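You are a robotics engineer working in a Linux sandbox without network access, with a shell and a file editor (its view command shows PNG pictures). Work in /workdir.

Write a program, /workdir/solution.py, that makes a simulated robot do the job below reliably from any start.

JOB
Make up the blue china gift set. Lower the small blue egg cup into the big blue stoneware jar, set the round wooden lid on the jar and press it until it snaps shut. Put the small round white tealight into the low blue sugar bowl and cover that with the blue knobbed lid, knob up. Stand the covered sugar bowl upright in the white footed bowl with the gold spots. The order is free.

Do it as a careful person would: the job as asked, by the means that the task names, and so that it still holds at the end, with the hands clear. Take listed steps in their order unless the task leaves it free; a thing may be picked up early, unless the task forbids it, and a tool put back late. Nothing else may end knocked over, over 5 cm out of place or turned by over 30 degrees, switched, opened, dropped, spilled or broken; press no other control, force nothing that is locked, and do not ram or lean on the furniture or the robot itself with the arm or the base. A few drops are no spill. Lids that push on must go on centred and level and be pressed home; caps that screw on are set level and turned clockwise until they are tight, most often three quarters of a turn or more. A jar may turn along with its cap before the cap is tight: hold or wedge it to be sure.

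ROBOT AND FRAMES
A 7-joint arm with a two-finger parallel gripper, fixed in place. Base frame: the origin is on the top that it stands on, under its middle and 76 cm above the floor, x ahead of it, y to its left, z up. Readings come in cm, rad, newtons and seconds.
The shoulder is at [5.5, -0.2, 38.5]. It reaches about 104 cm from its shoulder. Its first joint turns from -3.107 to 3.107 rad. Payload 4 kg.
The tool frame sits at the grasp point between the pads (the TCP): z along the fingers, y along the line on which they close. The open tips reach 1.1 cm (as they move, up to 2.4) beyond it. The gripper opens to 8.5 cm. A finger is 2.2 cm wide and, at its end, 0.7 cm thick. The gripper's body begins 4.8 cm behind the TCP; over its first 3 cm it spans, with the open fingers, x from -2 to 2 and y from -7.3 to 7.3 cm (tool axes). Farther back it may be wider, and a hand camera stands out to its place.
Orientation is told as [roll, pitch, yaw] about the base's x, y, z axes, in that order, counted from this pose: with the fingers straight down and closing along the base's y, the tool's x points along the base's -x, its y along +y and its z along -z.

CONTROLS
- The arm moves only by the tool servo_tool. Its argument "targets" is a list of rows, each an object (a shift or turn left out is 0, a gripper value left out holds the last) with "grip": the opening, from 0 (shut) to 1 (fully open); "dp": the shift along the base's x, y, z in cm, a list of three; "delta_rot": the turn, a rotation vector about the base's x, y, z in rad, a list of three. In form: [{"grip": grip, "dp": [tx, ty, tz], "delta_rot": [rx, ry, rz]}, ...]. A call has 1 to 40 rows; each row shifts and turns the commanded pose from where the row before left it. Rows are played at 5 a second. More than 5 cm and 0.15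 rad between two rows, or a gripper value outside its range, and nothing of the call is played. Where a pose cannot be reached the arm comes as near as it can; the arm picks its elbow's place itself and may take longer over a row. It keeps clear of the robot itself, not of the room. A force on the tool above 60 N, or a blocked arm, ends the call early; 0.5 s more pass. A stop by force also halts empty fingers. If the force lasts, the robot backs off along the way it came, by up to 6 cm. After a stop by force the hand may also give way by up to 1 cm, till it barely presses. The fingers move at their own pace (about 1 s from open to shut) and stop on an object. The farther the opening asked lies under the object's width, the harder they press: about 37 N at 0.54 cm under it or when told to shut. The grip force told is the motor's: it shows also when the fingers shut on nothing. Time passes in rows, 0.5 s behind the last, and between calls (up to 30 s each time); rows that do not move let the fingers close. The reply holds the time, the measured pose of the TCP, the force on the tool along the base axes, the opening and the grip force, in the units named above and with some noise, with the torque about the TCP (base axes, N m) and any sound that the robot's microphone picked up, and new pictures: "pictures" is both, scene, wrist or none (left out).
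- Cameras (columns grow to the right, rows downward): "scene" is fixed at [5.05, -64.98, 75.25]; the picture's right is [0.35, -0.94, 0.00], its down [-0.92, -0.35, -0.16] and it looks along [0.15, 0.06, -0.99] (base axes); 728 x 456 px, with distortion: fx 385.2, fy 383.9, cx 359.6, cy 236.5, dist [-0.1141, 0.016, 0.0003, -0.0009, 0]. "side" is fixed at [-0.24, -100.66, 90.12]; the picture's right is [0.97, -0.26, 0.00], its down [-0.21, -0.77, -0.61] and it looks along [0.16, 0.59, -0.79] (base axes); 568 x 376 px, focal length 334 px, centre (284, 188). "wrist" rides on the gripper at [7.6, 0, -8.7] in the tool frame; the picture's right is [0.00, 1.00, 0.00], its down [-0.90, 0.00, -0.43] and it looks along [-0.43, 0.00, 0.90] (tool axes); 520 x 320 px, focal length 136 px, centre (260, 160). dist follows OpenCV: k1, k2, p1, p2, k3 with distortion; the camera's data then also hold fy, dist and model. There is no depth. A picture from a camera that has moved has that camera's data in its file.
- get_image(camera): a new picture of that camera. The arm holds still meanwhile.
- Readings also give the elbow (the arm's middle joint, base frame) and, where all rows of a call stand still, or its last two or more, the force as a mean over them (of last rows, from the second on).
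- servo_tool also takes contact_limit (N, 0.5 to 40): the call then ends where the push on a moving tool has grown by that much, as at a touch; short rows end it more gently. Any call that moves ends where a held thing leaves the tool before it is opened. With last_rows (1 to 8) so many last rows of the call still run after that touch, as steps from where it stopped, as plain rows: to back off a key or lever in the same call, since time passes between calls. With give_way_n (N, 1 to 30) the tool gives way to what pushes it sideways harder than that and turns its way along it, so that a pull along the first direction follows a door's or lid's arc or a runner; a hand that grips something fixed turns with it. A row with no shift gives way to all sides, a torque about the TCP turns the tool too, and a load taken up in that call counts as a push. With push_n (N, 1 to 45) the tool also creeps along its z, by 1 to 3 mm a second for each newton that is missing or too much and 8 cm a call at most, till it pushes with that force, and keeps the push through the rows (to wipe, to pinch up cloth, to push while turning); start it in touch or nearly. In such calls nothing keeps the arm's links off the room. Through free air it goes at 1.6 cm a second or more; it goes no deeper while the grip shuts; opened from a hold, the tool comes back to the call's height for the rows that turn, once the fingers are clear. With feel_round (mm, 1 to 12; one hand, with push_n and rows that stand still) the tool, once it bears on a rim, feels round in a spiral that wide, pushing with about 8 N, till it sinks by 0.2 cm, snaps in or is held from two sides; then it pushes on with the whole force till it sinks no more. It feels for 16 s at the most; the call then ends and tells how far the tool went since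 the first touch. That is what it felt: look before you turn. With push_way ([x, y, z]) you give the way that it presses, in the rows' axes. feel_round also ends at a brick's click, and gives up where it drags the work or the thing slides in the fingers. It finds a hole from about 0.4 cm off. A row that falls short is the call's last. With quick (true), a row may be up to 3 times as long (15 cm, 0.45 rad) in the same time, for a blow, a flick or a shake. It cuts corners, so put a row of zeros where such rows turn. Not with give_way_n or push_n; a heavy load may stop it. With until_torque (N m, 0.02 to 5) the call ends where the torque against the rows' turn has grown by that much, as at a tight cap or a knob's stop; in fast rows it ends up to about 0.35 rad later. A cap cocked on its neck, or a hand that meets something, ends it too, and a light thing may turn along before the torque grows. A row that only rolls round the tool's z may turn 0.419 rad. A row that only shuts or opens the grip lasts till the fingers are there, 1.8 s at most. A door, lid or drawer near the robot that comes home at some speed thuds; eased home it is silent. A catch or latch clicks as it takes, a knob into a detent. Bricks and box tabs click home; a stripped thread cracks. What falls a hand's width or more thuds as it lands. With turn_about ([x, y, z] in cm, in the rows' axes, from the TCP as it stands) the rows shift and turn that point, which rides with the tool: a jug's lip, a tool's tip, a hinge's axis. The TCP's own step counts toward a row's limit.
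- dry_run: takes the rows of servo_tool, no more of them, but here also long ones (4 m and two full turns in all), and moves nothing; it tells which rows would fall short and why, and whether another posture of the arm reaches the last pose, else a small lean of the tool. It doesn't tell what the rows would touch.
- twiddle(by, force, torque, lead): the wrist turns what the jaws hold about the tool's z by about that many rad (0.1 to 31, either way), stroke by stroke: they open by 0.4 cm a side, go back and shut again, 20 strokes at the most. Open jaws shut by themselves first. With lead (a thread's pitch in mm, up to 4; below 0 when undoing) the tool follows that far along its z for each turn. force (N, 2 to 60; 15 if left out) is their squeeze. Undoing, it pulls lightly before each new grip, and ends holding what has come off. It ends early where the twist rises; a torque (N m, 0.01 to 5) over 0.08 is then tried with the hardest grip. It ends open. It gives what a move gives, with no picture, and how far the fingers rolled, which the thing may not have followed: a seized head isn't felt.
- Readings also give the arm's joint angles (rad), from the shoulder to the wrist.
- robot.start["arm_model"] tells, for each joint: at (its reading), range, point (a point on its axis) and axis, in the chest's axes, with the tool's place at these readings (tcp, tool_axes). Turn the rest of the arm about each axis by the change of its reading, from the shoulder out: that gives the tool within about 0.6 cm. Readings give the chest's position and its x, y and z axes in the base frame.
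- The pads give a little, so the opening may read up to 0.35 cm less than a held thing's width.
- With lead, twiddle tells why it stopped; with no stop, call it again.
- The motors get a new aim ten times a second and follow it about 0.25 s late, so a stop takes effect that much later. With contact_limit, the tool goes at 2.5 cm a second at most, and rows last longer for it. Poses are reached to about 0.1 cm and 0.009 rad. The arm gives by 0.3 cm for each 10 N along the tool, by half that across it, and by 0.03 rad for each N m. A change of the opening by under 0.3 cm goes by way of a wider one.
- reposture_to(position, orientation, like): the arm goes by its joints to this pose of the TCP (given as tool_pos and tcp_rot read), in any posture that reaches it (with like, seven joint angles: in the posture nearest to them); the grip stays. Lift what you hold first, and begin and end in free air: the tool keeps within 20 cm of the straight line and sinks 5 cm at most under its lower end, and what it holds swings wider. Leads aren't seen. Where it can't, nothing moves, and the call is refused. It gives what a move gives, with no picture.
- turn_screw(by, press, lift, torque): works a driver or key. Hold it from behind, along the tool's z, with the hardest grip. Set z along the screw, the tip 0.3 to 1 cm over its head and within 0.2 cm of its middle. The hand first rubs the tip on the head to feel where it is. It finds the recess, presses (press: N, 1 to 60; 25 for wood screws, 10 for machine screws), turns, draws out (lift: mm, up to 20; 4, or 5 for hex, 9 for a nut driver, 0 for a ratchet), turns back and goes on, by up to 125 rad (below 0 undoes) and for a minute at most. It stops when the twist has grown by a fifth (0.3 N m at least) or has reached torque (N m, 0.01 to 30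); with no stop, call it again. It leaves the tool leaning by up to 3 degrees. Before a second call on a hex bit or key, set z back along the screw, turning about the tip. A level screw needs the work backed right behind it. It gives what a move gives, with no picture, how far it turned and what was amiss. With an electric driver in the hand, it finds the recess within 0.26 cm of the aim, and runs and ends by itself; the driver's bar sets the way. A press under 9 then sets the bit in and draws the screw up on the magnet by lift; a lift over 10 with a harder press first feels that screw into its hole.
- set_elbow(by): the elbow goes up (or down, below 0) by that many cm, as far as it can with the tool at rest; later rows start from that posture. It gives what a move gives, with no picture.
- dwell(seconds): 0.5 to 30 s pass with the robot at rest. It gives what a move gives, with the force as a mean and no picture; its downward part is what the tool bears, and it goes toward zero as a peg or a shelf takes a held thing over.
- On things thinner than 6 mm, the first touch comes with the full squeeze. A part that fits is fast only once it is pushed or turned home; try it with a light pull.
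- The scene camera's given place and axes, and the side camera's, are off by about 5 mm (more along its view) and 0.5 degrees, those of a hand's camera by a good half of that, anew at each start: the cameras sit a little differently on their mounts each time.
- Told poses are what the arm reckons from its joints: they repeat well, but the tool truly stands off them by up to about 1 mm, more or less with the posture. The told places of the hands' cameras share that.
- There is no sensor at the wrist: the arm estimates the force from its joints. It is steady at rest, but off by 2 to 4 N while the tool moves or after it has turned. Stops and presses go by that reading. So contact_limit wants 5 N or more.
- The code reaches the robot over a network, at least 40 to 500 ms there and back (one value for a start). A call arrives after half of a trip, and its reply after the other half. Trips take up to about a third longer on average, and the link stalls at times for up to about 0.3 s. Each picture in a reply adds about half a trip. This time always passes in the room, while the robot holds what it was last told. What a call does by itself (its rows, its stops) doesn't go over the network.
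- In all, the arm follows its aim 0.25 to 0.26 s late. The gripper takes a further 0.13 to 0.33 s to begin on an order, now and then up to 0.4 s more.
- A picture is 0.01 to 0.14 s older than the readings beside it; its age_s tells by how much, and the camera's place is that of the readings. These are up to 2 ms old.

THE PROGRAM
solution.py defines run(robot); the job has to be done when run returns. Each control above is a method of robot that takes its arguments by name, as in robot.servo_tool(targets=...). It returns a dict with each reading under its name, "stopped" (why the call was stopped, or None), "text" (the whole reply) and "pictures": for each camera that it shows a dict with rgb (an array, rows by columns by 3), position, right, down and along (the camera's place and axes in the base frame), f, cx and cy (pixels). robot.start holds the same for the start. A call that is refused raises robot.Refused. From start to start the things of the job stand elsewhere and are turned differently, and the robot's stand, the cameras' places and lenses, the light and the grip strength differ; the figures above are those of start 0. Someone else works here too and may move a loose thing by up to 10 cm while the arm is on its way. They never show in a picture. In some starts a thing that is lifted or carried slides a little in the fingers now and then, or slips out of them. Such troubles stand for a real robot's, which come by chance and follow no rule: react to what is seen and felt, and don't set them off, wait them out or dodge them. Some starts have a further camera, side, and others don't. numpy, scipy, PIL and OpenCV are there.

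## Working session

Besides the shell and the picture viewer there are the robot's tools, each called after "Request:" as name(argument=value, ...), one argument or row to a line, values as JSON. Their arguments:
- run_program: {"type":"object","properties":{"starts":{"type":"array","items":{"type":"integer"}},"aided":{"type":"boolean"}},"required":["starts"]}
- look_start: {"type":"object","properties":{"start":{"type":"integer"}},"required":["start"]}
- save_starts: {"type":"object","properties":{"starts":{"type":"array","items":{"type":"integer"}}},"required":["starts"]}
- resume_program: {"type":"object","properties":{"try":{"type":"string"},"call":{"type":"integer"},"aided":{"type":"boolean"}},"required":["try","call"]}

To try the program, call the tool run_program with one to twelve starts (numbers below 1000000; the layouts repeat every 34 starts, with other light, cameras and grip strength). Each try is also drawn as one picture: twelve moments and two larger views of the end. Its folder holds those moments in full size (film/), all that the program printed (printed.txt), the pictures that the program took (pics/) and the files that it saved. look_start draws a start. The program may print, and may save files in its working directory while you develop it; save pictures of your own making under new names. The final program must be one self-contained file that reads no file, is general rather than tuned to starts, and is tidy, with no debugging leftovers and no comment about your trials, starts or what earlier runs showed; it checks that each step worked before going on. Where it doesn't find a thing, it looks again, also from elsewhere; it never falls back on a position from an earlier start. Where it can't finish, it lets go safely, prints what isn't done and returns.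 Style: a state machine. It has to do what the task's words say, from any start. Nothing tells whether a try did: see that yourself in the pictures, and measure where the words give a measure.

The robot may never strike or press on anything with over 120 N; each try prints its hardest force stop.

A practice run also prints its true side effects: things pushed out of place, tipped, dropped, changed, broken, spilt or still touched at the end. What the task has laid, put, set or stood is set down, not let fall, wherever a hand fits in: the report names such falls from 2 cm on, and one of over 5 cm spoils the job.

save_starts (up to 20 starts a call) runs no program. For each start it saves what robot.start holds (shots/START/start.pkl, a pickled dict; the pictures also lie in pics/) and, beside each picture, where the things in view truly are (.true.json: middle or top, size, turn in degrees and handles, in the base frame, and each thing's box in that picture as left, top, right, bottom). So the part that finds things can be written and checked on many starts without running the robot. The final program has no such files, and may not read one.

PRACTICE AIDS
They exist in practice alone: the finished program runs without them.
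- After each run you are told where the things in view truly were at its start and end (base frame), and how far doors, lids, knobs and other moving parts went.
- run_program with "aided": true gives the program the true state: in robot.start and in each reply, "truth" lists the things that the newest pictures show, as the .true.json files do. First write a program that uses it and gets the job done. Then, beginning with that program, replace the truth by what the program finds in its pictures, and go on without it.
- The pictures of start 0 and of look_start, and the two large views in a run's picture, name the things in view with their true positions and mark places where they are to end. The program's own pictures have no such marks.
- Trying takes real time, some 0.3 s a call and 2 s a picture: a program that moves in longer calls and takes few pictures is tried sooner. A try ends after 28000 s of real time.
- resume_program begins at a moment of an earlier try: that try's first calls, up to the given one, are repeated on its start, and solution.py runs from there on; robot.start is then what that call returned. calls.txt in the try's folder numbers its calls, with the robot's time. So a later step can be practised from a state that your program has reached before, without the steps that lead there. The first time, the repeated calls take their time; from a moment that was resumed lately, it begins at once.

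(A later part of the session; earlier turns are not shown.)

```bash
cd /workdir && sed -n 300,470p src/g_job.py
```

```text
                + 10 * R[:, 2, 1] ** 2 + 0.03 * roll ** 2
                + 4 * ramp(norm(self.arm.wrist(p + 9 * UP, R)), FARTHEST - 2, FARTHEST + 1))
        return np.where(reached & (points[..., 2].min(1) > 0.1), cost, np.inf), roll

    def placings(self, held, grip):
        """Poses of the tool that put the held thing in its place, with their costs and rolls."""
        thing, room = self.thing, self.room
        holder, seat = SEATS[thing][0], room.seat(thing)
        spins = align(UP, seat.axis) @ SPINS
        if thing in LOWERED:
            R = np.concatenate([spins @ leaning(lean) for lean in LEANS[:11]])
            p = holder.top(room.poses[holder]) + (LOWERED[thing] - tip_reach(grip.width)) * R[..., 2]
        else:
            R = spins @ align(held.axis, UP)
            p = seat.at - R @ held.at
        cost, roll = self.rate(p, R, grip.loose, thing, *room.stack(holder))
        coming = (seat.at - room.poses[thing].at) * FLAT
        cost += 1 - R[..., 0] @ coming / max(norm(coming), 10)  # the camera should see ahead
        if thing in LOWERED:
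            cost += 10 * norm(R[..., 2] + seat.axis)
        return p, R, cost, roll

    def standings(self, held, grip, spot):
        """The same for standing it on a spot of the table, as nearly upright as the hand can."""
        level = align(held.axis, UP)
        excess = max(between(level[:, 2], -UP) - MOST_LEAN, 0)
        about = level[:, 1] * math.copysign(1, np.cross(level[:, 2], -UP) @ level[:, 1])
        level = turn(about * excess) @ level
        lowest = (np.vstack([self.thing.surface(held), held.at]) @ level[2]).min()
        R = SPINS @ level
        p = (spot - R @ self.thing.middle(held)) * FLAT - lowest * UP
        p[:, 2] = np.maximum(p[:, 2], 0.2 - (hand_points(grip.width) @ level[2]).min())
        cost, roll = self.rate(p, R, grip.loose, self.thing)
        return p, R, cost + 12 * excess + 3 * (p[:, 2] + lowest), roll

    def best(self, p, R, cost, roll):
        """The cheapest of the rated poses, counting the turn from where the hand is."""
        cost = cost + 0.3 * np.abs(roll - self.arm.posture(self.arm.p, self.arm.R)[1])
        if not np.isfinite(cost.min()):
            raise Mishap("the place is out of reach")
        return p[cost.argmin()], R[cost.argmin()]

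    def plan_grasp(self, fallen):
        """The grip and the pose of the tool that suit both taking the thing and putting it down."""
        thing, pose = self.thing, self.room.poses[self.thing]
        spot = self.room.free_spot(thing.middle(pose), thing.bound + 3, thing)
        roll_now = self.arm.posture(self.arm.p, self.arm.R)[1]
        options = []
        for grip in RIGHTING_GRIPS[thing] if fallen else [GRIPS[thing]]:
            for lean, side in product(RIGHTING_LEANS if fallen else LEANS, {grip.offset, -grip.offset}):
                R = align(UP, pose.axis) @ SPINS @ leaning(lean)
                p = (pose.at + grip.height * pose.axis + side * R[..., 1]
                     - (tip_reach(grip.width) - grip.depth) * R[..., 2])
                tips = p[:, 2] + (R[:, 2] @ hand_points(grip.width).T).min(1)
                p[:, 2] += np.clip(0.3 - tips, 0, 0.7)
                cost, roll = self.rate(p, R, grip.wide, thing)
                cost += 0.1 * np.abs(roll - roll_now)
                if np.isfinite(cost.min()):
                    k = cost.argmin()
                    held = Pose((pose.at - p[k]) @ R[k], pose.axis @ R[k])
                    _, _, later, roll_later = (self.standings(held, grip, spot) if fallen
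                                               else self.placings(held, grip))
                    cost += (later + 0.3 * np.abs(roll[:, None] - roll_later)).min(1)
                    options.append((cost.min(), grip, p[cost.argmin()], R[cost.argmin()]))
        options = [option for option in options if np.isfinite(option[0])]
        if not options:
            raise Mishap(f"the {thing.name} is out of reach")
        return min(options, key=lambda option: option[0])[1:]

    def upright_hand(self, tips, line, gap, *without):
        """A pose with the fingertips at tips, pointing down, and the tool's x along a line."""
        R = np.array([turn(UP * bearing(way)) @ leaning(lean) for way in (line, -line) for lean in LEANS])
        p = tips - tip_reach(gap) * R[..., 2]
        return self.best(p, R, *self.rate(p, R, gap, *without))

    def point_down(self):
        """Rises clear of everything and takes the plain posture with the tool downward."""
        arm = self.arm
        arm.follow([(arm.within_reach(arm.p * FLAT + max(arm.p[2], 29) * UP, arm.R), arm.R)], 2)
        out = (arm.p - arm.shoulder) * FLAT
        p = arm.shoulder * FLAT + unit(out) * np.clip(norm(out), 38, 58) + 30 * UP
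        R = arm.axes(p, np.zeros(3))
        arm.reposture(p, R, arm.chain.solve(p, R, np.array([bearing(out), 0.5, 0, 1.5, 0, 1.1, 0]))[0])

    # ------------------------------------------------------------ the states

    def survey(self):
        room = self.room
        if self.visits[State.SURVEY] == 1:
            first = [self.view(*item) for item in self.robot.start["pictures"].items()]
            self.point_down()
        else:
            first = self.wide_sweep(50) + self.look_from_afar()
        hints = [room.candidates(shape, first)[:1] for shape in THINGS if shape is not TEALIGHT]
        places = [pose.at for hint in hints for score, pose in hint if score > 0.3]
        if len(places) < 2:
            return State.SURVEY
        ends = max(product(places, places), key=lambda e: norm(e[0] - e[1]) + 0.01 * norm(e[1]))
        views = self.sweep(np.linspace(*ends, 8), 23)
        self.gains = colour_gains(views)
        for view in views + first:
            if view.tool is not None:
                view.balance(self.gains)
        rough = {shape: pose for shape in THINGS if shape.outside != "white"
                 for score, pose in room.candidates(shape, views)[:1] if score > 0.3}
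        if len(rough) < 2:
            return State.SURVEY
        self.mount = calibrate(views, rough)
        for view in views:
            view.mount(self.mount)
        if sum([room.search(shape, views) for shape in THINGS]) < 3:
            return State.SURVEY
        room.chart(views + first + self.look_from_afar())
        return State.CHOOSE

    def choose(self):
        room = self.room
        self.visits.clear()
        order = list(STEPS)
        bowl = room.poses.get(SUGAR_BOWL)
        if bowl is not None and (bowl.axis[2] < 0.98 or norm((bowl.at - self.arm.shoulder) * FLAT) > 75):
            order[:2] = SUGAR_BOWL, TEALIGHT
        first = {KNOB_LID: (TEALIGHT, SUGAR_BOWL), WOODEN_LID: (EGG_CUP,)}
        for thing in order:
            if not self.done(thing) and self.tries[thing] < TRIES and all(map(self.done, first.get(thing, ()))):
                self.thing = thing
                self.tries[thing] += 1
                known = thing in room.poses and SEATS[thing][0] in room.poses
                return self.begin() if known else State.FIND
        return State.FINISH

    def begin(self):
        if self.thing is not WOODEN_LID:
            return State.GRASP
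        return State.CENTRE if self.room.at_seat(WOODEN_LID) else State.SLIDE

    def find(self):
        self.locate(SEATS[self.thing][0])
        self.locate(self.thing)
        return State.CHOOSE if self.done(self.thing) else self.begin()

    def grasp(self):
        arm, room, thing = self.arm, self.room, self.thing
        before = room.poses[thing]
        fallen = before.axis[2] < 0.7
        self.grip, p, R = self.plan_grasp(fallen)
        self.travel(p - 9 * R[:, 2], R, gap=self.grip.wide)
        views = [self.look()]
        if before.at[2] == 0:
            there = room.confirm(thing, views) or room.search(thing, views, before.at)
        else:
            there = not room.missing(thing, views)
        if not there:
            self.locate(thing)
        shift = thing.middle(room.poses[thing]) - thing.middle(before)
        if norm(shift) > 0.7 or room.poses[thing].axis @ before.axis < 0.98:
            return State.GRASP
        if not there:
            self.travel(p - 9 * R[:, 2], R, gap=self.grip.wide)
        unseen = room.follow_up(views + self.look_from_afar(), thing)
        p = p + shift
        if (arm.creep(p, R, via=[p - 7 * R[:, 2]]) or 0) > 0.3:
            raise Mishap(f"the fingers met something on the way to the {thing.name}")
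        arm.grip(0)
        self.take_hold(room.poses[thing])
        room.unsure = unseen
        self.fly([(arm.p + UP, R), (arm.p + room.way_out(thing) + 1.8 * UP, R)])
        return State.STAND if fallen else State.CARRY

    def hover(self, p, R):
        """From a pose that puts the thing down, back to where it hangs clear over its holder."""
```

```bash
cd /workdir && cat src/f_arm.py src/b_shapes.py; cat dev/debug.py dev/drop.py
```

```text
# ---------------------------------------------------------------- the arm

HAND = 30.95                    # from the wrist's middle to the TCP
UPPER_ARM, FOREARM = 42.1, 31.4
NEAREST, FARTHEST = 26.2, 72.2  # of the wrist from the shoulder
CAMERA = np.array([7.6, 0, -8.7])
FULL_GAP = 8.5


class Mishap(Exception):
    """A step did not go as it should."""


def hand_points(gap):
    """Points on the outside of the hand and wrist, in tool axes."""
    t, g = tip_reach(gap), gap / 2
    fingers = np.array([(1.1, g, t), (1.1, g + 0.7, t), (0.8, g + 1.4, t - 1.5),
                        (1.9, g + 1, t - 4.2), (1.4, g + 3, t - 4.6), (1.4, g / 2 + 4.9, t - 7),
                        (1.4, 6.7, t - 9.2), (2, 0, -4.8)])
    half = np.vstack([fingers, fingers * [-1, 1, 1], (-5, 1.8, -8), (-5, 1.8, -12),
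                      (6.5, 2.2, -8), (9.7, 2.2, -8), (9.7, 2.2, -11.5)])
    wrist = [compass(8) * r - UP * z for r, z in ((3.9, 8), (4.8, 14), (4.8, 20), (4.8, 26), (5.5, 32))]
    return np.vstack([half, half * [1, -1, 1], *wrist])


class Chain:
    """The arm's joints, from the model that the robot tells."""

    def __init__(self, start):
        model = start["arm_model"]
        chest, axes = np.array(start["chest position"]), np.array(start["chest axes"])
        self.at, self.range = np.array(model["at"]), np.array(model["range"])
        self.points = np.array(model["point"]) @ axes + chest
        self.axes = np.array(model["axis"]) @ axes
        self.tcp = np.array(model["tcp"]) @ axes + chest
        self.tool = Rotation.from_matrix((np.array(model["tool_axes"]) @ axes).T).as_matrix()
        self.shoulder = np.append(self.points[0, :2], self.points[1, 2])

    def forward(self, joints):
        R, shift = np.eye(3), np.zeros(3)
        points, axes = np.empty((2, 7, 3))
        for i in range(7):
            points[i], axes[i] = R @ self.points[i] + shift, R @ self.axes[i]
            R = R @ turn(self.axes[i] * (joints[i] - self.at[i]))
            shift = points[i] - R @ self.points[i]
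        return R @ self.tcp + shift, R @ self.tool, points, axes

    def solve(self, p, R, joints):
        """Joint angles for a pose, sought from the given ones, and how far they are from a limit."""
        middle, half = self.range.mean(1), np.ptp(self.range, axis=1) / 2
        for ease in [0.15] * 50 + [0] * 6:
            at, axes_now, points, axes = self.forward(joints)
            miss = np.append((p - at) / 30, rotvec(R @ axes_now.T))
            J = np.vstack([np.cross(axes, at - points).T / 30, axes.T])
            inverse = J.T @ np.linalg.inv(J @ J.T + 1e-3 * np.eye(6))
            wish = -2 * ((joints - middle) / half) ** 7
            wish[2] -= 0.3 * joints[2]
            step = inverse @ miss + ease * (np.eye(7) - inverse @ J) @ wish
            joints = np.clip(joints + step / max(1, np.abs(step).max() / 0.4), *self.range.T)
        return joints, (half - np.abs(joints - middle)).min() if norm(miss) < 0.01 else -1


class Arm:
    """Moves the tool. A pose of it is the TCP's place p and the tool's axes R."""

    def __init__(self, robot):
        self.robot = robot
        self.chain = Chain(robot.start)
        self.shoulder = self.chain.shoulder
        self.snapped = False  # a lid was heard to snap shut, and not to pop open since
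        self.note(robot.start)

    def note(self, reply):
        self.reply = reply
        self.p = np.array(reply["tool_pos"], float)
        self.R = Rotation.from_euler("xyz", reply["tcp_rot"]).as_matrix() @ TOOL_DOWN
        self.gap = float(np.clip(reply["finger_gap"], 0, FULL_GAP))
        self.force = np.array(reply["ft_force"], float)
        self.joints = np.array(reply["joint angles"], float)
        sounds = str(reply.get("heard"))
        if "snap" in sounds or "pop" in sounds:
            self.snapped = sounds.rfind("snap") > sounds.rfind("pop")

    def lost_hold(self):
        return "left the tool" in (self.reply.get("stopped") or "")

    def wrist(self, p, R):
        return p - HAND * R[..., 2] - self.shoulder

    def posture(self, p, R):
        """With the elbow up: whether poses are in reach, and how far the hand is rolled."""
        wrist = self.wrist(p, R)
        span, ahead = norm(wrist), unit(wrist)
        cos = np.clip((span ** 2 + FOREARM ** 2 - UPPER_ARM ** 2) / (2 * span * FOREARM), -1, 1)[..., None]
        forearm = cos * ahead - np.sqrt(1 - cos ** 2) * unit(UP - ahead * ahead[..., 2:])
        x, y, z = np.einsum("...i,...ij->j...", forearm, R)
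        roll = np.arctan2(y, x)
        return (span > NEAREST) & (span < FARTHEST) & (z > -0.35) & (np.abs(roll) < 2.65), roll

    def within_reach(self, p, R):
        """The place, drawn level toward or from the shoulder as far as the arm needs."""
        wrist = self.wrist(p, R)
        least, most = np.sqrt(np.maximum(np.square([NEAREST, FARTHEST]) - wrist[2] ** 2, 0))
        return p + unit(wrist * FLAT) * (np.clip(norm(wrist[:2]), least, most) - norm(wrist[:2]))

    def attitude(self, p, R):
        """How a downward tool leans (two numbers) and is rolled, seen from the shoulder."""
        R = turn(-UP * bearing(p - self.shoulder)) @ R
        lean = align(-UP, R[:, 2])
        return rotvec(lean) + UP * bearing(lean.T @ R[:, 0])

    def axes(self, p, attitude):
        return (turn(UP * bearing(p - self.shoulder)) @ turn(attitude * FLAT)
                @ frame(-UP, toward(attitude[2])))

    def arc(self, p):
        """Points from the TCP to p that go round the shoulder."""
        a, b = (self.p - self.shoulder) * FLAT, (p - self.shoulder) * FLAT
        polar = np.linspace((bearing(a), norm(a)), (bearing(b), norm(b)), int(norm(b - a)) + 20)
        return self.shoulder * FLAT + toward(polar[:, 0]) * polar[:, 1:]

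    def rows(self, path, step):
        """Rows of even pace along poses, from where the tool stands."""
        places = np.array([self.p] + [p for p, _ in path])
        turns = Rotation.from_matrix([self.R] + [R for _, R in path])
        pace = np.maximum(norm(np.diff(places, axis=0)) / step,
                          (turns[1:] * turns[:-1].inv()).magnitude() / min(0.14, 0.03 + step / 20))
        time = np.append(0, np.cumsum(pace + 1e-6))
        ticks = np.linspace(0, time[-1], math.ceil(time[-1]) + 1)
        places = np.column_stack([np.interp(ticks, time, x) for x in places.T])
        turns = Slerp(time, turns)(ticks)
        return [{"dp": dp.tolist(), "delta_rot": dr.tolist()} for dp, dr in
                zip(np.diff(places, axis=0), (turns[1:] * turns[:-1].inv()).as_rotvec())]

    def follow(self, path, step=3.5, gap=None, **options):
        """Whether the tool went along the poses without being stopped."""
        rows = self.rows(path, step)
        if gap is not None:
            rows[0]["grip"] = gap / FULL_GAP
        for first in range(0, len(rows), 40):
            self.note(self.robot.servo_tool(targets=rows[first:first + 40], **options))
            if self.reply["stopped"]:
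                return False
        return True

    def move(self, p, R=None, step=1.5, gap=None):
        """A straight move through free air."""
        path = [(p, self.R if R is None else R)]
        if not self.follow(path, step, gap) and self.lost_hold():
            self.follow(path, step, gap)
        if norm(self.p - p) > 1.5:
            raise Mishap("the arm did not get where it was sent")

    def creep(self, p, R=None, step=0.5, slack=0.0, limit=6, via=()):
        """Feels its way toward p and gives how far short of it something stopped it, or None.

        The force reading is noisy, so a stop sooner than slack before p is tried again."""
        path = [(place, self.R if R is None else R) for place in (*via, p)]
        for _ in range(8):
            before = self.p
            if self.follow(path, step, contact_limit=limit):
                if norm(self.p - p) > 1.5:
                    raise Mishap("the arm did not get where it was sent")
                return None
            if self.lost_hold() or norm(self.p - p) < slack or norm(self.p - before) < 0.15:
                break
            step, path = min(step, 0.3), path[-1:]
        return norm(self.p - p)

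    def grip(self, gap):
        self.note(self.robot.servo_tool(targets=[{"grip": min(gap / FULL_GAP, 1)}]))

    def reposture(self, p, R, joints):
        angles = Rotation.from_matrix(R @ TOOL_DOWN).as_euler("xyz")
        self.note(self.robot.reposture_to(position=p.tolist(), orientation=angles.tolist(),
                                          like=joints.tolist()))
        if norm(self.p - p) > 2:
            raise Mishap("the arm did not take the new posture")


# ---------------------------------------------------------------- the things

class Shape:
    """A round thing, given by its section: (radius, height) from the foot round to the top."""

    GRAIN = 0.04

    def __init__(self, name, outside, inside, section):
        self.name, self.outside, self.inside = name, outside, inside
        self.section = np.array(section, float)
        self.radius, self.height = self.section.max(0)
        self.mouth = self.section[self.section[:, 1] > self.height - 0.3, 0].min()
        self.waist = (self.section[0, 1] + self.height) / 2
        self.bound = norm(self.section - [0, self.waist]).max()
        way = unit(np.diff(self.section, axis=0))
        self.normals = way[:, ::-1] * [1, -1]
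        self.convex = (self.normals[:-1] * way[1:]).sum(1) < 0
        cells = np.rint(self.section / self.GRAIN).astype(np.int32)
        self.solid = cv2.fillPoly(np.zeros(cells.max(0)[::-1] + 2, np.uint8), [cells], 1)

    def middle(self, pose):
        return pose.at + pose.axis * self.waist

    def top(self, pose):
        return pose.at + pose.axis * self.height

    def surface(self, pose):
        spokes = compass(24) @ align(UP, pose.axis).T
        return np.vstack([pose.at + r * spokes + z * pose.axis for r, z in self.section])

    def column(self, pose):
        """Middle, radius and top of the upright cylinder that holds the thing."""
        middle, points = self.middle(pose), self.surface(pose)
        return middle, norm((points - middle) * FLAT).max(), points[:, 2].max()

    def clearance(self, pose, points):
        """About how far the points are from the thing, counting the room under its rim."""
        middle, surface = self.middle(pose), self.surface(pose)
        surface = surface[surface[:, 2].argsort()]
        girth = np.maximum.accumulate(norm((surface - middle) * FLAT))
        aside = norm((points - middle) * FLAT) - np.interp(points[..., 2] + 1.5, surface[:, 2], girth)
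        return np.maximum(aside, points[..., 2] - surface[-1, 2])

    def hides(self, pose, eye, points):
        """Which of the points the thing hides from the eye."""
        rays = unit(eye - points)
        if norm(np.cross(self.middle(pose) - points, rays)).min() > self.bound:
            return np.zeros(len(points), bool)
        nearest = ((self.middle(pose) - points) * rays).sum(1)
        steps = np.maximum(nearest[:, None] + np.arange(-self.bound, self.bound, 0.2), 0.2)
        probes = (points - pose.at)[:, None] + steps[..., None] * rays[:, None]
        z = probes @ pose.axis
        r = norm(probes - z[..., None] * pose.axis)
        return ndimage.map_coordinates(self.solid, np.array([z, r]) / self.GRAIN, order=0).any(1)

    def outline(self, pose, eye):
        """Points on the contours that the eye sees, and their outward normals."""
        R = align(UP, pose.axis)
        e = (eye - pose.at) @ R
        spokes = compass(48)
        nr, nz = self.normals.T
        lean = nz * (e[2] - self.section[:-1, 1]) - nr * self.section[:-1, 0]
        facing = np.outer(spokes @ e, nr) + lean > 0
        spaced = (np.arange(48)[:, None] % 3 == 0) | (self.section[1:-1, 0] > 1.5)
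        i, j = np.nonzero((facing[:, 1:] != facing[:, :-1]) & self.convex & spaced)
        points = spokes[i] * self.section[j + 1, :1] + UP * self.section[j + 1, 1:]
        normals = unit(np.cross(np.cross(UP, spokes[i]), e - points))
        normals[facing[i, j]] *= -1
        for k in np.flatnonzero(np.abs(lean) < np.abs(nr) * norm(e[:2])):
            a, b = self.section[k:k + 2]
            for side in (-1, 1):
                spoke = toward(bearing(e) + side * math.acos(-lean[k] / nr[k] / norm(e[:2])))
                length = norm(np.cross((b - a) @ [spoke, UP], unit(e - a @ [spoke, UP])))
                along = np.linspace(a, b, round(length / 0.6) + 2)[1:-1]
                points = np.vstack([points, along @ [spoke, UP]])
                normals = np.vstack([normals] + [nr[k] * spoke + nz[k] * UP] * len(along))
        points, normals = pose.at + points @ R.T, normals @ R.T
        seen = ~self.hides(pose, eye, points + 0.1 * normals)
        return points[seen], normals[seen]


EGG_CUP = Shape("egg cup", "blue", "grey", [
    (0, 0), (2.08, 0), (2.07, 0.28), (1.0, 1.2), (1.0, 2.0), (1.9, 2.9), (2.35, 4.2), (2.51, 6.1),
    (2.4, 6.2), (2.22, 6.17), (2.14, 6.1), (2.0, 4.2), (1.4, 3.2), (0, 2.8)])
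JAR = Shape("jar", "blue", "grey", [
    (0, 0), (5.25, 0), (5.54, 0.33), (5.54, 12.03), (5.42, 12.24), (5.14, 12.17), (4.98, 11.98),
    (4.95, 0.4), (0, 0.4)])
WOODEN_LID = Shape("wooden lid", "wood", "wood", [
    (0, 0), (4.8, 0), (4.8, 0.85), (5.7, 0.9), (5.72, 2.53), (5.59, 2.68), (0, 2.7)])
# The tealight's tin mirrors what is round it, so only its white top is modelled.
TEALIGHT = Shape("tealight", "white", "white", [(0, 1.42), (1.88, 1.42), (1.88, 1.5), (0, 1.5)])
SUGAR_BOWL = Shape("sugar bowl", "blue", "blue or white", [
    (0, 0), (2.79, 0), (2.8, 0.6), (3.63, 1.28), (4.3, 2.5), (4.46, 3.6), (4.26, 4.8), (3.9, 6.0),
    (3.94, 6.38), (3.81, 6.53), (3.56, 6.5), (3.48, 6.3), (3.9, 4.8), (4.0, 3.6), (3.4, 1.6),
    (2.3, 0.75), (0, 0.75)])
KNOB_LID = Shape("knobbed lid", "blue", "blue", [
    (0, 0), (3.22, 0), (3.2, 0.65), (3.81, 0.64), (3.92, 0.87), (3.8, 1.04), (2.2, 1.7), (0.6, 2.0),
    (0.6, 2.3), (0.93, 2.84), (0.85, 3.32), (0.54, 3.58), (0, 3.6)])
FOOTED_BOWL = Shape("footed bowl", "white", "spotted", [
    (0, 0), (2.8, 0), (2.0, 1.8), (3.8, 2.9), (5.5, 4.7), (6.6, 6.58), (6.43, 6.8), (6.22, 6.73),
    (5.1, 4.8), (3.5, 3.4), (0, 2.5)])
THINGS = (JAR, FOOTED_BOWL, SUGAR_BOWL, WOODEN_LID, KNOB_LID, EGG_CUP, TEALIGHT)

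# Where each thing belongs: its holder, and the height of its foot over the holder's.
SEATS = {TEALIGHT: (SUGAR_BOWL, 0.75), SUGAR_BOWL: (FOOTED_BOWL, 3.05),
         KNOB_LID: (SUGAR_BOWL, 5.85), EGG_CUP: (JAR, 0.4), WOODEN_LID: (JAR, 11.35)}
COVERS = {TEALIGHT: KNOB_LID, EGG_CUP: WOODEN_LID}

# A grip closes on a point (offset from the thing's axis, height over its foot) that lies depth
# behind the fingertips. Then the openings: on the thing, to come up to it, and to let it go.
Grip = namedtuple("Grip", "offset height depth width wide loose")
GRIPS = {TEALIGHT: Grip(0, 1.0, 0.6, 3.8, 5.2, 4.25),
         SUGAR_BOWL: Grip(3.72, 5.8, 0.9, 0.65, 2.8, 2.2),
         KNOB_LID: Grip(0, 2.95, 0.8, 1.95, 3.4, 2.8),
         EGG_CUP: Grip(2.15, 5.4, 0.85, 0.65, 2.0, 1.3)}
# Grips across a thing that has fallen over, to stand it up again.
RIGHTING_GRIPS = {TEALIGHT: [Grip(0, 0.75, 0.8, 3.8, 5.5, 5.0)],
                  SUGAR_BOWL: [Grip(0, 6.6, 0.7, 7.8, 8.5, 8.5), Grip(0, 0.2, 0.6, 5.6, 8.0, 8.0)],
                  KNOB_LID: [Grip(0, 0.87, 0.6, 7.8, 8.5, 8.5)],
                  EGG_CUP: [Grip(0, 4.6, 1.0, 4.8, 7.0, 6.0), Grip(0, 0.2, 0.8, 4.2, 6.0, 6.0)]}



# ======== development harness (not part of the final program)
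import pickle, time, traceback, builtins
np.set_printoptions(precision=2, suppress=True, linewidth=200)
_TN={'blue egg cup':EGG_CUP,'stoneware jar':JAR,'lid':WOODEN_LID,'tealight':TEALIGHT,'sugar bowl':SUGAR_BOWL,'sugar bowl lid':KNOB_LID,'footed bowl':FOOTED_BOWL}
_LOG=[]; _PICS=[]; _T={}; _CALLS=[]
def _log(*a): _LOG.append(' '.join(str(x) for x in a))
def print(*a): _log('!!',*a); builtins.print(*a)
def _cmp(shape,pose):
    m=pose.at+pose.axis*(shape.height/2 if shape is not TEALIGHT else .85); t=_T.get(shape)
    return '%s %s tilt %.1f'%(shape.name,m,np.degrees(between(pose.axis,UP)))+(' | err %s true tilt %s'%(m-t['centre'],t['tilt']) if t else '')
class _Spy:
    def __init__(s,r): s.r=r; s.Refused=r.Refused; s.start=r.start; s.note(r.start); _CALLS.append(('start',{},r.start))
    def note(s,rep):
        for t in rep.get('truth') or []:
            if t['name'] in _TN: _T[_TN[t['name']]]=t
    def __getattr__(s,n):
        def f(**k):
            rep=getattr(s.r,n)(**k); s.note(rep); _CALLS.append((n,k,rep))
            if n=='get_image': _log('   pic',len(_PICS),k['camera'])
            else:
                ex={a:b for a,b in rep.items() if a in('heard',) or 'reach' in a or 'short' in a}
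                _log('     #%d'%(len(_CALLS)-1),n[:5],len(k.get('targets',[])),'L' if 'contact_limit' in k else '','t',rep['time_s'],rep['tool_pos'],'F',rep['ft_force'],'gap',rep['finger_gap'],(rep['stopped'] or '')[8:48],ex or '')
            return rep
        return f
def _wrap(cls,n,after=None,before=None):
    f=getattr(cls,n)
    def g(s,*a,**k):
        if before: before(s,*a,**k)
        r=f(s,*a,**k)
        if after: after(s,r,*a,**k)
        return r
    setattr(cls,n,g)
for _s in State:
    if _s is not State.END: _wrap(Job,_s.name.lower(),before=lambda j,_s=_s:_log('==',_s.name,j.thing and j.thing.name,'cpu %.0f'%time.process_time()))
_wrap(Job,'locate',before=lambda j,sh:_log(' = locate',sh.name))
def _m(r,sh,v): return 'merit %.2f view %.2f '%(merit(sh,r.poses[sh],v,r.besides(sh)),r.in_view(sh,v))+_cmp(sh,r.poses[sh]) if sh in r.poses else sh.name
for _n in ('confirm','search'): _wrap(Room,_n,lambda r,res,sh,v,*a,_n=_n,**k:(res or traceback.extract_stack()[-3].name!='follow_up') and _log('  ',_n,res,_m(r,sh,v)))
_wrap(Room,'missing',lambda r,res,sh,v:(res or traceback.extract_stack()[-3].name!='follow_up') and _log('   missing',res,_m(r,sh,v)))
_wrap(Room,'follow_up',lambda r,res,v,*a:_log('   follow_up unseen',[s.name for s in res],'stale',[s.name for s in r.besides(*a) if s in _T and norm((s.middle(r.poses[s])-_T[s]['centre'])[:2])>1.5]))
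_wrap(Job,'view',lambda j,v,c,p:_PICS.append((str(len(_PICS)),c,p,j.arm.p,j.arm.R,list(_T.values()),j.arm.gap)))
_wrap(Job,'plan_grasp',lambda j,r,f:_log('   plan',r[1],'att',j.arm.attitude(r[1],r[2]),'fallen' if f else ''))
_wrap(Job,'plan_pinch',lambda j,r:_log('   pinch',r))
_wrap(Job,'check',lambda j,r:_log('   misfit',np.array(j.room.misfit(j.thing))*[1,1,57.3]))
def run(robot):
    job=Job(_Spy(robot))
    try: job.run()
    except Exception: print(traceback.format_exc()[-900:])
    finally:
        _log('mount',job.mount)
        open('log.txt','w').write('\n'.join(_LOG)+'\n'); pickle.dump(_PICS,open('log.pkl','wb')); pickle.dump(job.mount,open('mount.pkl','wb')); pickle.dump(_CALLS,open('calls.pkl','wb'))

# opens the fingers once for each of the chosen things at a random point of its carry (recovery practice)
import random
_DROP={TEALIGHT,SUGAR_BOWL,KNOB_LID,EGG_CUP}
_low=Job.low_course
def _lc(s,p,R):
    path=_low(s,p,R)
    if s.thing in _DROP:
        _DROP.discard(s.thing); rnd=random.Random(repr(s.robot.start['tool_pos'])+s.thing.name+'a')
        k=max(1,int(len(path)*rnd.random()**.5)); s.fly(path[:k]); s.arm.grip(s.grip.wide+1); s.arm.grip(0)
        _log('!! DROP',s.thing.name,'%d/%d'%(k,len(path)),s.room.poses[s.thing].at); s.keep_hold()
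    return path
Job.low_course=_lc
```

```bash
cd /workdir && grep -l "left the" runs/*/log.txt | tr '\n' ' '; echo; grep -h "left the\|not in the fingers" runs/01[5-9]*/log.txt runs/020*/log.txt | cut -c1-200 | head -30; echo; grep -n -B6 -A14 "DROP egg" runs/021_start1/log.txt | cut -c1-200
```

```text
runs/011_start28/log.txt runs/014_start0/log.txt runs/015_start0/log.txt runs/015_start1/log.txt runs/015_start27/log.txt runs/015_start3/log.txt runs/016_start1/log.txt runs/016_start3/log.txt runs/016_start5/log.txt runs/017_start1/log.txt runs/017_start3/log.txt runs/017_start7/log.txt runs/018_start10/log.txt runs/018_start11/log.txt runs/018_start2/log.txt runs/018_start4/log.txt runs/018_start5/log.txt runs/018_start6/log.txt runs/018_start7/log.txt runs/018_start8/log.txt runs/019_start13/log.txt runs/019_start15/log.txt runs/019_start16/log.txt runs/019_start17/log.txt runs/019_start20/log.txt runs/019_start22/log.txt runs/020_start16/log.txt runs/020_start18/log.txt runs/020_start21/log.txt runs/020_start23/log.txt runs/020_start24/log.txt runs/020_start25/log.txt runs/020_start29/log.txt runs/020_start31/log.txt runs/020_start32/log.txt runs/020_start33/log.txt runs/021_start1/log.txt runs/021_start10/log.txt runs/021_start14/log.txt runs/021_start3/log.txt runs/021_start7/log.txt 
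     #81 servo 16  t 163.9 [21.49, -50.14, 6.35] F [-0.1, 0.7, 0.2] gap 0.0 in row 1: the held thing left the tool;  
!! carry: the knobbed lid is not in the fingers
     #100 servo 16  t 194.3 [13.85, -58.81, 7.44] F [1.3, -0.2, 0.1] gap 0.0 in row 8: the held thing left the tool;  
!! carry: the knobbed lid is not in the fingers
     #230 servo 5  t 431.5 [4.26, -49.74, 16.29] F [1.1, 0.2, 0.3] gap 4.48 in row 5: the held thing left the tool;  
!! grasp: the knobbed lid is not in the fingers
     #287 servo 4  t 558.7 [47.38, 6.31, 17.2] F [-1.7, -0.6, 1.0] gap 4.2 in row 4: the held thing left the tool;  
     #322 servo 4  t 614.1 [47.15, 6.26, 17.19] F [0.8, -0.3, 1.2] gap 4.16 in row 4: the held thing left the tool;  
     #356 servo 4  t 671.8 [47.3, 6.25, 17.19] F [-0.4, 1.3, 0.9] gap 4.16 in row 4: the held thing left the tool;  
     #383 servo 5  t 715.6 [47.32, 6.24, 16.3] F [-1.1, -0.2, 0.1] gap 5.61 in row 5: the held thing left the tool;  
     #457 servo 5  t 841.2 [47.36, 6.27, 16.34] F [-1.0, 0.3, 1.7] gap 5.61 in row 5: the held thing left the tool;  
     #184 servo 5  t 327.6 [8.62, -51.35, 16.22] F [-0.3, 1.0, -0.5] gap 4.16 in row 5: the held thing left the tool;  
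     #286 servo 4  t 458.4 [56.99, 7.46, 17.22] F [-0.4, 0.6, -0.5] gap 4.52 in row 4: the held thing left the tool;  
     #309 servo 3  t 490.1 [57.45, 7.72, 16.26] F [-0.7, 0.3, 2.4] gap 4.12 in row 3: the held thing left the tool;  {'heard': 'snap'}
     #316 servo 5  t 499.2 [57.31, 7.74, 16.39] F [0.3, 0.0, 0.3] gap 4.12 in row 5: the held thing left the tool;  
     #85 servo 6  t 193.9 [46.83, 7.3, 16.41] F [0.1, -0.6, -0.4] gap 4.16 in row 4: the held thing left the tool;  {'heard': 'snap'}
     #85 servo 6  t 174.0 [57.13, 8.8, 17.12] F [1.1, 1.7, 0.5] gap 4.48 in row 5: the held thing left the tool;  
     #107 servo 6  t 201.3 [57.49, 8.56, 17.0] F [1.2, -0.1, -0.6] gap 5.08 in row 5: the held thing left the tool;  
     #127 servo 6  t 233.6 [57.49, 7.76, 16.4] F [1.0, -1.3, 0.2] gap 4.24 in row 4: the held thing left the tool;  
     #83 servo 6  t 154.4 [50.24, 5.05, 16.42] F [1.2, 2.1, 0.7] gap 4.24 in row 3: the held thing left the tool;  
     #71 servo 6  t 171.4 [47.38, 6.33, 16.58] F [-1.0, -0.1, -1.7] gap 4.2 in row 3: the held thing left the tool;  
     #70 servo 6  t 150.4 [57.23, 7.78, 16.64] F [-0.3, -0.7, -0.2] gap 4.16 in row 3: the held thing left the tool;  
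     #71 servo 6  t 165.8 [49.84, 1.97, 16.58] F [-1.1, -0.9, -0.6] gap 4.15 in row 3: the held thing left the tool;  
     #177 servo 6  t 328.4 [51.48, 8.26, 16.38] F [0.4, -0.3, 0.3] gap 4.25 in row 4: the held thing left the tool;  
!! grasp: the knobbed lid is not in the fingers
     #131 servo 1  t 219.8 [7.79, -49.67, 21.46] F [-2.3, 0.8, -1.0] gap 0.0 in row 1: the held thing left the tool;  {'heard': 'thud'}
!! set_down: the egg cup is not in the fingers
     #195 servo 6  t 345.0 [7.88, -49.69, 16.79] F [0.6, -0.9, 1.3] gap 4.24 in row 4: the held thing left the tool;  
!! grasp: the knobbed lid is not in the fingers
!! grasp: the tealight is not in the fingers

430-     #320 servo 1  t 1023.5 [1.6, 25.06, 7.08] F [-0.6, 1.5, 3.1] gap 0.67  
431-     #321 servo 1  t 1024.8 [1.72, 25.04, 8.73] F [1.4, 0.7, -2.8] gap 0.63  
432-== CARRY egg cup cpu 528
433-     #322 servo 36  t 1032.9 [42.09, 5.06, 21.03] F [1.9, 0.8, -0.8] gap 0.63  
434-     #323 servo 1  t 1034.6 [42.07, 5.09, 21.04] F [2.1, 0.7, -0.6] gap 3.0  
435-     #324 servo 1  t 1036.0 [42.07, 5.08, 21.03] F [2.7, 0.4, -0.7] gap 0.0  
436:!! DROP egg cup 44/48 [41.27  6.95 13.93]
437-!! carry: the egg cup is not in the fingers
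438-== RECOVER egg cup cpu 528
439-     #325 servo 4  t 1038.5 [42.04, 5.01, 28.94] F [1.2, 1.0, -1.4] gap 0.0  
440-     #326 repos 0  t 1040.9 [43.63, 5.22, 29.96] F [0.8, 1.4, -1.0] gap 0.0  
441- = locate egg cup
442-     #327 servo 5  t 1042.8 [33.81, 5.52, 19.93] F [1.2, 1.9, -1.6] gap 0.0  
443-   pic 156 wrist
444-     #329 servo 3  t 1045.6 [35.68, 12.42, 15.55] F [2.0, 2.0, -2.6] gap 0.0  
445-   pic 157 wrist
446-     #331 servo 4  t 1048.6 [38.08, -0.19, 17.33] F [1.5, 2.4, -2.2] gap 0.0  
447-   pic 158 wrist
448-   follow_up unseen ['footed bowl'] stale []
449-   search True merit 0.76 view 0.56 egg cup [55.17 11.84  3.46] tilt 132.2 | err [ 8.27 -1.56  1.16] true tilt 86
450-     #333 servo 5  t 1062.8 [47.82, 10.0, 17.2] F [0.7, 1.2, -1.9] gap 0.0  
```

```bash
cd /workdir && cat src/c_view.py src/d_fit.py; cat lib2.py mshow.py
```

```text
# ---------------------------------------------------------------- pictures

TINT = np.array([[1, 0, -1], [1, -1, 0], [0, 0.7, 0]]).T  # RGB to two hues and a brightness
TABLE_COLOUR = np.array([116, 70, 40.5])
NEUTRAL = np.ones(3)


def hand_hulls(gap):
    """Convex parts, in tool axes, that cover the gripper as its own camera sees it."""
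    t, g = tip_reach(gap), gap / 2
    finger = [(1.1, g, t), (1.1, g + 0.75, t), (0.8, g + 1.4, t - 1.2), (1.1, g, t - 3.8),
              (1.1, g + 1.4, t - 3.8)]
    links = [(1.9, g, t - 3.9), (1.4, g + 3, t - 4.4), (1.4, 6.9, t - 8.6 - 0.15 * g),
             (1.4, 6.9, t - 11), (1.9, 0, -6.5), (1.9, 0, -10)]
    palm = [(2, 0, -4.8), (2, 1.5, -4.8), (3.8, 0, -9), (3, 3, -9)]
    return [np.vstack([np.multiply(part, [front, side, 1]) for front in (-1, 1)])
            for part in (finger, links, palm) for side in (-1, 1)]


def colour_gains(views):
    """The gains that give the table its usual colour in some views of one camera."""
    table = [view.rgb[(view.classes["table"] > 200) & (view.clear > 0)] for view in views]
    return np.clip((TABLE_COLOUR + 8) / (np.median(np.vstack([*table, TABLE_COLOUR]), 0) + 8), 0.6, 2.4)


def colour_classes(rgb, gains):
    """How well each pixel fits each of the colours that matter, from 0 to 255."""
    raw = cv2.GaussianBlur(rgb.astype(np.float32), (0, 0), 0.6) + 8
    glare = 0.8 * ramp(raw[..., 2], 250, 260) * ramp(raw[..., 0] / raw[..., 2], 1, 0.94)
    burnt = 0.85 * ramp(np.minimum(raw[..., 0], raw[..., 1]), 250, 258)
    red, green, blue = cv2.split(np.float32(np.minimum(raw * gains, 263 * gains.min())))
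    warmth, redness = np.log(red / blue), np.log(red / green)
    bluish, cool = np.maximum(ramp(warmth, -0.1, -0.25), glare), ramp(warmth, 0.55, 0.38)
    not_blue = ramp(warmth, -0.3, -0.15)
    classes = {
        "blue": bluish,
        "grey": cool * not_blue * ramp(green, 10, 60),
        "white": cool * not_blue * ramp(green, 85, 135),
        "blue or white": np.maximum(bluish, cool * ramp(green, 50, 100)),
        "spotted": not_blue * ramp(green, 70, 120),
        "wood": ramp(redness, 0.37, 0.28) * np.maximum(ramp(warmth, 0.1, 0.22), burnt) * ramp(green, 55, 105),
        "table": ramp(redness, 0.2, 0.28) * ramp(warmth, 0.45, 0.65),
    }
    return {name: np.uint8(255 * share) for name, share in classes.items()}


def hopeful_mean(shares, weights):
    """Weighted means of rows of shares; near 1 where there is nothing to go by."""
    return ((shares * weights).sum(1) + 0.4) / (weights.sum(1) + 0.4)


class View:
    """One picture with its camera. A wrist picture also has the pose of the tool."""

    def __init__(self, picture, tool=None, gains=NEUTRAL):
        self.picture, self.tool = picture, tool
        self.rgb = np.ascontiguousarray(picture["rgb"])
        self.clear = np.pad(np.ones(np.subtract(self.rgb.shape[:2], 4), np.uint8), 2)
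        self.balance(gains)
        self.mount(np.zeros(6))

    def balance(self, gains):
        self.classes = colour_classes(self.rgb, gains)

    def mount(self, error):
        """Corrects the told place of the camera by a shift and a turn in tool axes."""
        R = np.eye(3) if self.tool is None else self.tool[1]
        told = np.column_stack([self.picture[k] for k in ("right", "down", "along")])
        self.eye = self.picture["position"] + R @ error[:3]
        self.axes = turn(R @ error[3:]) @ told

    def project(self, points):
        x, y, z = np.moveaxis((points - self.eye) @ self.axes, -1, 0)
        x, y = x / np.maximum(z, 0.01), y / np.maximum(z, 0.01)
        lens = self.picture
        if lens.get("dist") is not None:
            k1, k2, p1, p2, k3 = lens["dist"]
            rr = np.minimum(x * x + y * y, 2.5)
            gain = 1 + k1 * rr + k2 * rr ** 2 + k3 * rr ** 3 + np.clip(2 * (p1 * y + p2 * x), -0.1, 0.1)
            x, y = x * gain + p2 * rr, y * gain + p1 * rr
        u, v = lens["cx"] + lens["f"] * x, lens["cy"] + lens.get("fy", lens["f"]) * y
        return np.clip(np.stack([u, v], -1) - 0.5, -9999, 9999).astype(np.float32)

    def read(self, image, pixels):
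        return cv2.remap(image, pixels, None, cv2.INTER_LINEAR)

    def share(self, colour, pixels):
        return self.read(self.classes[colour], pixels) / 255

    def cover(self, points, margin=3):
        """Marks what lies behind a convex body as not seen."""
        hull = cv2.convexHull(np.rint(self.project(points)).astype(np.int32))
        cv2.fillConvexPoly(self.clear, hull, 0)
        cv2.polylines(self.clear, [hull], True, 0, 2 * margin)

    def bare_table(self):
        """The pixels that show the table's top: its colour, and no rougher than its grain."""
        square = np.ones((3, 3), np.uint8)
        shade = np.log(cv2.GaussianBlur(self.rgb[..., 1].astype(np.float32), (0, 0), 0.7) + 25)
        brown = cv2.erode(np.float32(self.classes["table"] > 60) * self.clear, square)
        core = cv2.erode(brown, square)
        if not core.any():
            return np.uint8(core)
        steps = cv2.morphologyEx(shade, cv2.MORPH_GRADIENT, square) * core
        rough = cv2.blur(steps, (9, 9)) / (cv2.blur(core, (9, 9)) + 1e-6)
        bare = np.uint8(brown * (rough < 2 * np.percentile(rough[core > 0], 40)))
        bare = cv2.morphologyEx(bare, cv2.MORPH_OPEN, square, iterations=2)
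        _, patches, sizes, _ = cv2.connectedComponentsWithStats(bare)
        return bare * (sizes[:, cv2.CC_STAT_AREA] > 300)[patches]

    def sees(self, points, others):
        """Which of the points are in the picture and not behind the hand or one of the others."""
        seen = self.read(self.clear, self.project(points)) > 0
        for other, pose in others.items():
            seen &= ~other.hides(pose, self.eye, points.reshape(-1, 3)).reshape(seen.shape)
        return seen

    def vote(self, shape, middles):
        """For places of a thing's middle: above 0 where its colour shows, below where another does."""
        pixels = np.rint(self.project(middles)).astype(int)
        u, v = np.clip(pixels, 0, np.subtract(self.clear.shape[::-1], 1)).T
        share = np.maximum(self.classes[shape.outside][v, u], self.classes[shape.inside][v, u]) / 255
        return (share - 0.4) * self.clear[v, u] / norm(middles - self.eye)

    def match(self, shape, at, axis, slack, others):
        """For many places of a thing: how like it the picture is there, and how much is in view."""
        middle = at + axis * shape.waist
        distance = norm(middle - self.eye)[:, None, None]
        ray = unit(middle - self.eye)
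        across = unit(np.cross(ray, [0.6, 0.8, 0.01]))
        spokes = compass(16)[:, :2] @ np.stack([across, np.cross(ray, across)], 1)
        outward = unit(spokes - ray[:, None] * shape.radius / distance)
        upward = outward @ axis
        sideways = outward - upward[..., None] * axis
        extent = np.stack([norm(sideways), upward], -1) @ shape.section.T
        r, z = np.moveaxis(shape.section[extent.argmax(-1)], -1, 0)[..., None]
        edge = at[:, None] + r * unit(sideways) + z * axis
        step = outward * np.maximum(slack, 1.5 * distance / self.picture["f"])
        mouth = (at + axis * shape.height)[:, None]
        mouth = mouth + compass(16) @ align(UP, axis).T * max(0.7 * shape.mouth, 0.3 * shape.radius)
        rings = edge - step, edge + 1.3 * step, (edge + middle[:, None]) / 2, mouth
        seen = [self.sees(ring, others) + 1e-6 for ring in rings]
        smaller = {other: pose for other, pose in others.items() if other.radius < shape.radius}
        alike = {other: pose for other, pose in others.items() if other.outside == shape.outside}
        seen[2] *= self.sees(rings[2] + shape.bound * unit(rings[2] - self.eye), smaller)
        blending = ~self.sees(rings[1] + 15 * unit(rings[1] - self.eye), alike)
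        rings = [self.project(ring) for ring in rings]
        own = [self.share(shape.outside, ring) for ring in rings]
        lining = [self.share(shape.inside, ring) for ring in rings]
        inner, _, body, _ = np.maximum(own, lining)
        tints = [np.log(self.read(self.rgb, ring) + 12.0) @ TINT for ring in rings[:2]]
        contrast = ramp(norm(tints[0] - tints[1]), 0.08, 0.35)
        steepness = -ray @ axis
        wall = z[..., 0] < 0.8 * shape.height
        glancing = wall * ramp(steepness, 0.65, 0.9)[:, None]  # there the glaze mirrors the table
        both = seen[0] * seen[1]
        trust = both * (1 - 0.8 * glancing) * (1 - 0.9 * blending)
        likeness = np.average(inner * contrast * (1 - 0.8 * own[1]), 1, trust) ** 1.3
        likeness *= hopeful_mean(body, seen[2])
        likeness *= 1 - 0.8 * ramp(steepness, 0.2, 0.5) * (1 - hopeful_mean(lining[3], seen[3]))
        likeness *= ramp(hopeful_mean(own[0], wall * trust), -0.15, 0.4)
        return likeness, both.mean(1)

    def edges(self, points, normals, width, others):
        """Seeks edges within width of the points of a contour.

        Gives the points that have one, their normals scaled to pixels per cm,
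        and how many pixels outside of them the edge lies."""
        seen = self.sees((points + 0.2 * normals)[None], others)[0]
        if not seen.any():
            return points[seen], normals[seen], np.zeros(0)
        points, normals = points[seen], normals[seen]
        pixels = self.project(points)
        along = unit(self.project(points + 0.1 * np.cross(normals, unit(points - self.eye))) - pixels)
        across = along[:, ::-1] * [1, -1]
        scale = ((self.project(points + 0.1 * normals) - pixels) * across).sum(1, keepdims=True) * 10
        across, scale = across * np.sign(scale), np.abs(scale)
        span = np.clip(width * scale, 1.5, 20)
        offsets = np.arange(-int(4 * span.max()) - 6, int(4 * span.max()) + 7) / 3
        probes = pixels[:, None] + offsets[:, None] * across[:, None]
        colours = np.mean([self.read(self.rgb, np.float32(probes + shift * along[:, None]))
                           for shift in (-1, 0, 1)], 0)
        slope = norm(ndimage.gaussian_filter1d(colours @ TINT, 2.0, axis=1, order=1))
        before, here, after = slope[:, :-2], slope[:, 1:-1], slope[:, 2:]
        merit = here * (here > before) * (here >= after) * np.exp(-(offsets[1:-1] / span) ** 4)
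        best = np.arange(len(points)), merit.argmax(1)
        bend = np.maximum(2 * here - before - after, 1e-6)
        found = (offsets[1:-1] + (after - before) / bend / 6)[best]
        sharp = merit[best] > 0.6
        return points[sharp], (normals * scale)[sharp], found[sharp]

    def contours(self, shape, pose, width, others):
        return self.edges(*shape.outline(pose, self.eye), width, others)


def robust_step(J, miss, moved, spread):
    """Least squares that disregards outliers; each unknown is held to 0 within its spread."""
    step = np.zeros(J.shape[1])
    for tolerance in (4, 2, 1, 0.7, 0.5, 0.5):
        weight = 1 / (1 + ((miss - J @ step) / tolerance) ** 2 / 2) ** 2
        step = np.linalg.solve(J.T * weight @ J + np.diag(spread ** -2.0),
                               J.T * weight @ miss - moved / spread ** 2)
    return step


STANDING = np.array([3, 3, 1e-3, 1e-4, 1e-4, 1e-4])  # leeway of a fit: shifts and turns
LOOSE = np.array([1, 1, 0.4, 0.15, 0.15, 0.15])
# By how many pixels an outline may be off: glare swells white things, and in the shade
# only the gleam on the egg cup's rim shows.
SWELL = {TEALIGHT: (0, 0.8), FOOTED_BOWL: (0, 0.8), EGG_CUP: (-0.8, 0.2)}


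def fit(shape, pose, views, others, leeway=STANDING, width=1.0):
    """Draws a pose onto the edges in the views."""
    moved = np.zeros(7)
    leeway = np.append(leeway, 1.5 if shape in SWELL else 0.05)
    for shrink in (1, 0.7, 0.5, 0.3, 0.2):
        found = [view.contours(shape, pose, width * shrink, others) for view in views]
        points, normals, miss = map(np.concatenate, zip(*found))
        middle = shape.middle(pose)
        J = np.column_stack([normals, np.cross(points - middle, normals), np.ones(len(miss))])
        step = robust_step(J, miss, moved, leeway)
        moved += step
        axis = turn(step[3:6]) @ pose.axis
        pose = Pose(middle + step[:3] - axis * shape.waist, axis)
    return pose


def calibrate(views, poses):
    """The mounting error of the wrist camera that makes its views of the things agree."""
    spread = np.array([0.4] * 3 + [0.007] * 3 + [3] * 2 * len(poses))
    moved = np.zeros(len(spread))
    for width in (1.0, 0.7, 0.5, 0.3, 0.3):
        now = {shape: Pose(pose.at + [*shift, 0], pose.axis)
               for (shape, pose), shift in zip(poses.items(), moved[6:].reshape(-1, 2))}
        blocks, misses = [], []
        for view in views:
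            view.mount(moved[:6])
            for k, (shape, pose) in enumerate(now.items()):
                points, normals, miss = view.contours(shape, pose, width, now)
                J = np.zeros((len(miss), len(spread)))
                J[:, :3] = -normals @ view.tool[1]
                J[:, 3:6] = -np.cross(points - view.eye, normals) @ view.tool[1]
                J[:, 6 + 2 * k:8 + 2 * k] = normals[:, :2]
                blocks.append(J)
                misses.append(miss)
        moved += robust_step(np.vstack(blocks), np.concatenate(misses), moved, spread)
    return moved[:6]


def coarse_match(shape, at, axis, views, others):
    """How like the thing the views are at each of many places, from 0 to 1."""
    total, weight = np.zeros(len(at)), np.full(len(at), 0.2)
    for view in views:
        likeness, seen = np.hstack([view.match(shape, part, axis, 0.8, others)
                                    for part in np.array_split(at, len(at) // 4000 + 1)])
        total += ramp(seen, 0.3, 0.9) * likeness
        weight += ramp(seen, 0.3, 0.9)
    return total / weight


def merit(shape, pose, views, others):
    """How well colours and edges of the views bear out the pose: about 1 at best."""
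    total, weight = 0, 0.15
    for view in views:
        (likeness,), (seen,) = view.match(shape, pose.at[None], pose.axis, 0.35, others)
        if seen > 0.25:
            _, normals, miss = view.contours(shape, pose, 0.5, others)
            swell = np.clip(np.median(np.append(miss, 0)), *SWELL.get(shape, (0, 0.2)))
            support = np.exp(-(miss - swell) ** 2 / (0.4 + 0.01 * norm(normals) ** 2)).sum() / (len(miss) + 2)
            total += ramp(seen, 0.25, 0.8) * likeness * max(support - 0.1, 0) / 0.7
            weight += ramp(seen, 0.25, 0.8)
    return total / weight


def best_fit(shape, pose, views, others):
    """Merit and pose of the best fit near a pose. One that is off the table may also tilt."""
    if abs(pose.at[2]) < 0.01 and pose.axis[2] > 0.9999:
        fits = [Pose(fit(shape, pose, views, others).at * FLAT, UP)]
    else:
        shifts = np.vstack([np.zeros(3), np.eye(3), -np.eye(3)]) * 0.6
        fits = [fit(shape, Pose(pose.at + shift, pose.axis), views, others, LOOSE, 0.7)
                for shift in shifts]
    return max(((merit(shape, found, views, others), found) for found in fits), key=lambda f: f[0])


def peaks(at, scores, count):
    """The best few places that lie apart from one another."""
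    scores = scores.copy()
    while count and scores.max(initial=0) > 0.1:
        best = scores.argmax()
        yield best
        scores[norm(at - at[best]) < 3] = 0
        count -= 1

from lib import *
def load2(d,wrist=True):
    out=[]; m=pickle.load(open(d+'/mount.pkl','rb'))
    for tag,cam,pic,p,R,tr,gap in pickle.load(open(d+'/log.pkl','rb')):
        if wrist and cam!='wrist': continue
        v=mkview(cam,pic,p,R,gap); v.tag,v.cam=tag,cam; v.T={}; v.tilt={}
        if cam=='wrist': v.mount(m)
        for t in tr or []:
            sh=TN[t['name']]; h=t['size'][2]; z=t['centre'][2]-h/2
            v.T[sh]=Pose(np.array([*t['centre'][:2],z if z>.12 else 0]),UP); v.tilt[sh]=t['tilt']
        out.append(v)
    g=colour_gains([v for v in out if v.cam=='wrist'][1:9])
    for v in out: v.balance(g if v.cam=='wrist' else colour_gains([v]))
    return out
def bytag(V): return {int(v.tag):v for v in V}
import sys,pickle
from mont import *
ims=[];labs=[]
for a in sys.argv[1:]:
    d,i=a.split(':'); L=pickle.load(open('runs/'+d+'/log.pkl','rb'))
    for k in i.split(','): ims.append(cv2.resize(L[int(k)][2]['rgb'][:,:,::-1],(520,320))); labs.append(d[9:]+' '+k)
mont(ims,3,'v/a.png',labs)
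```

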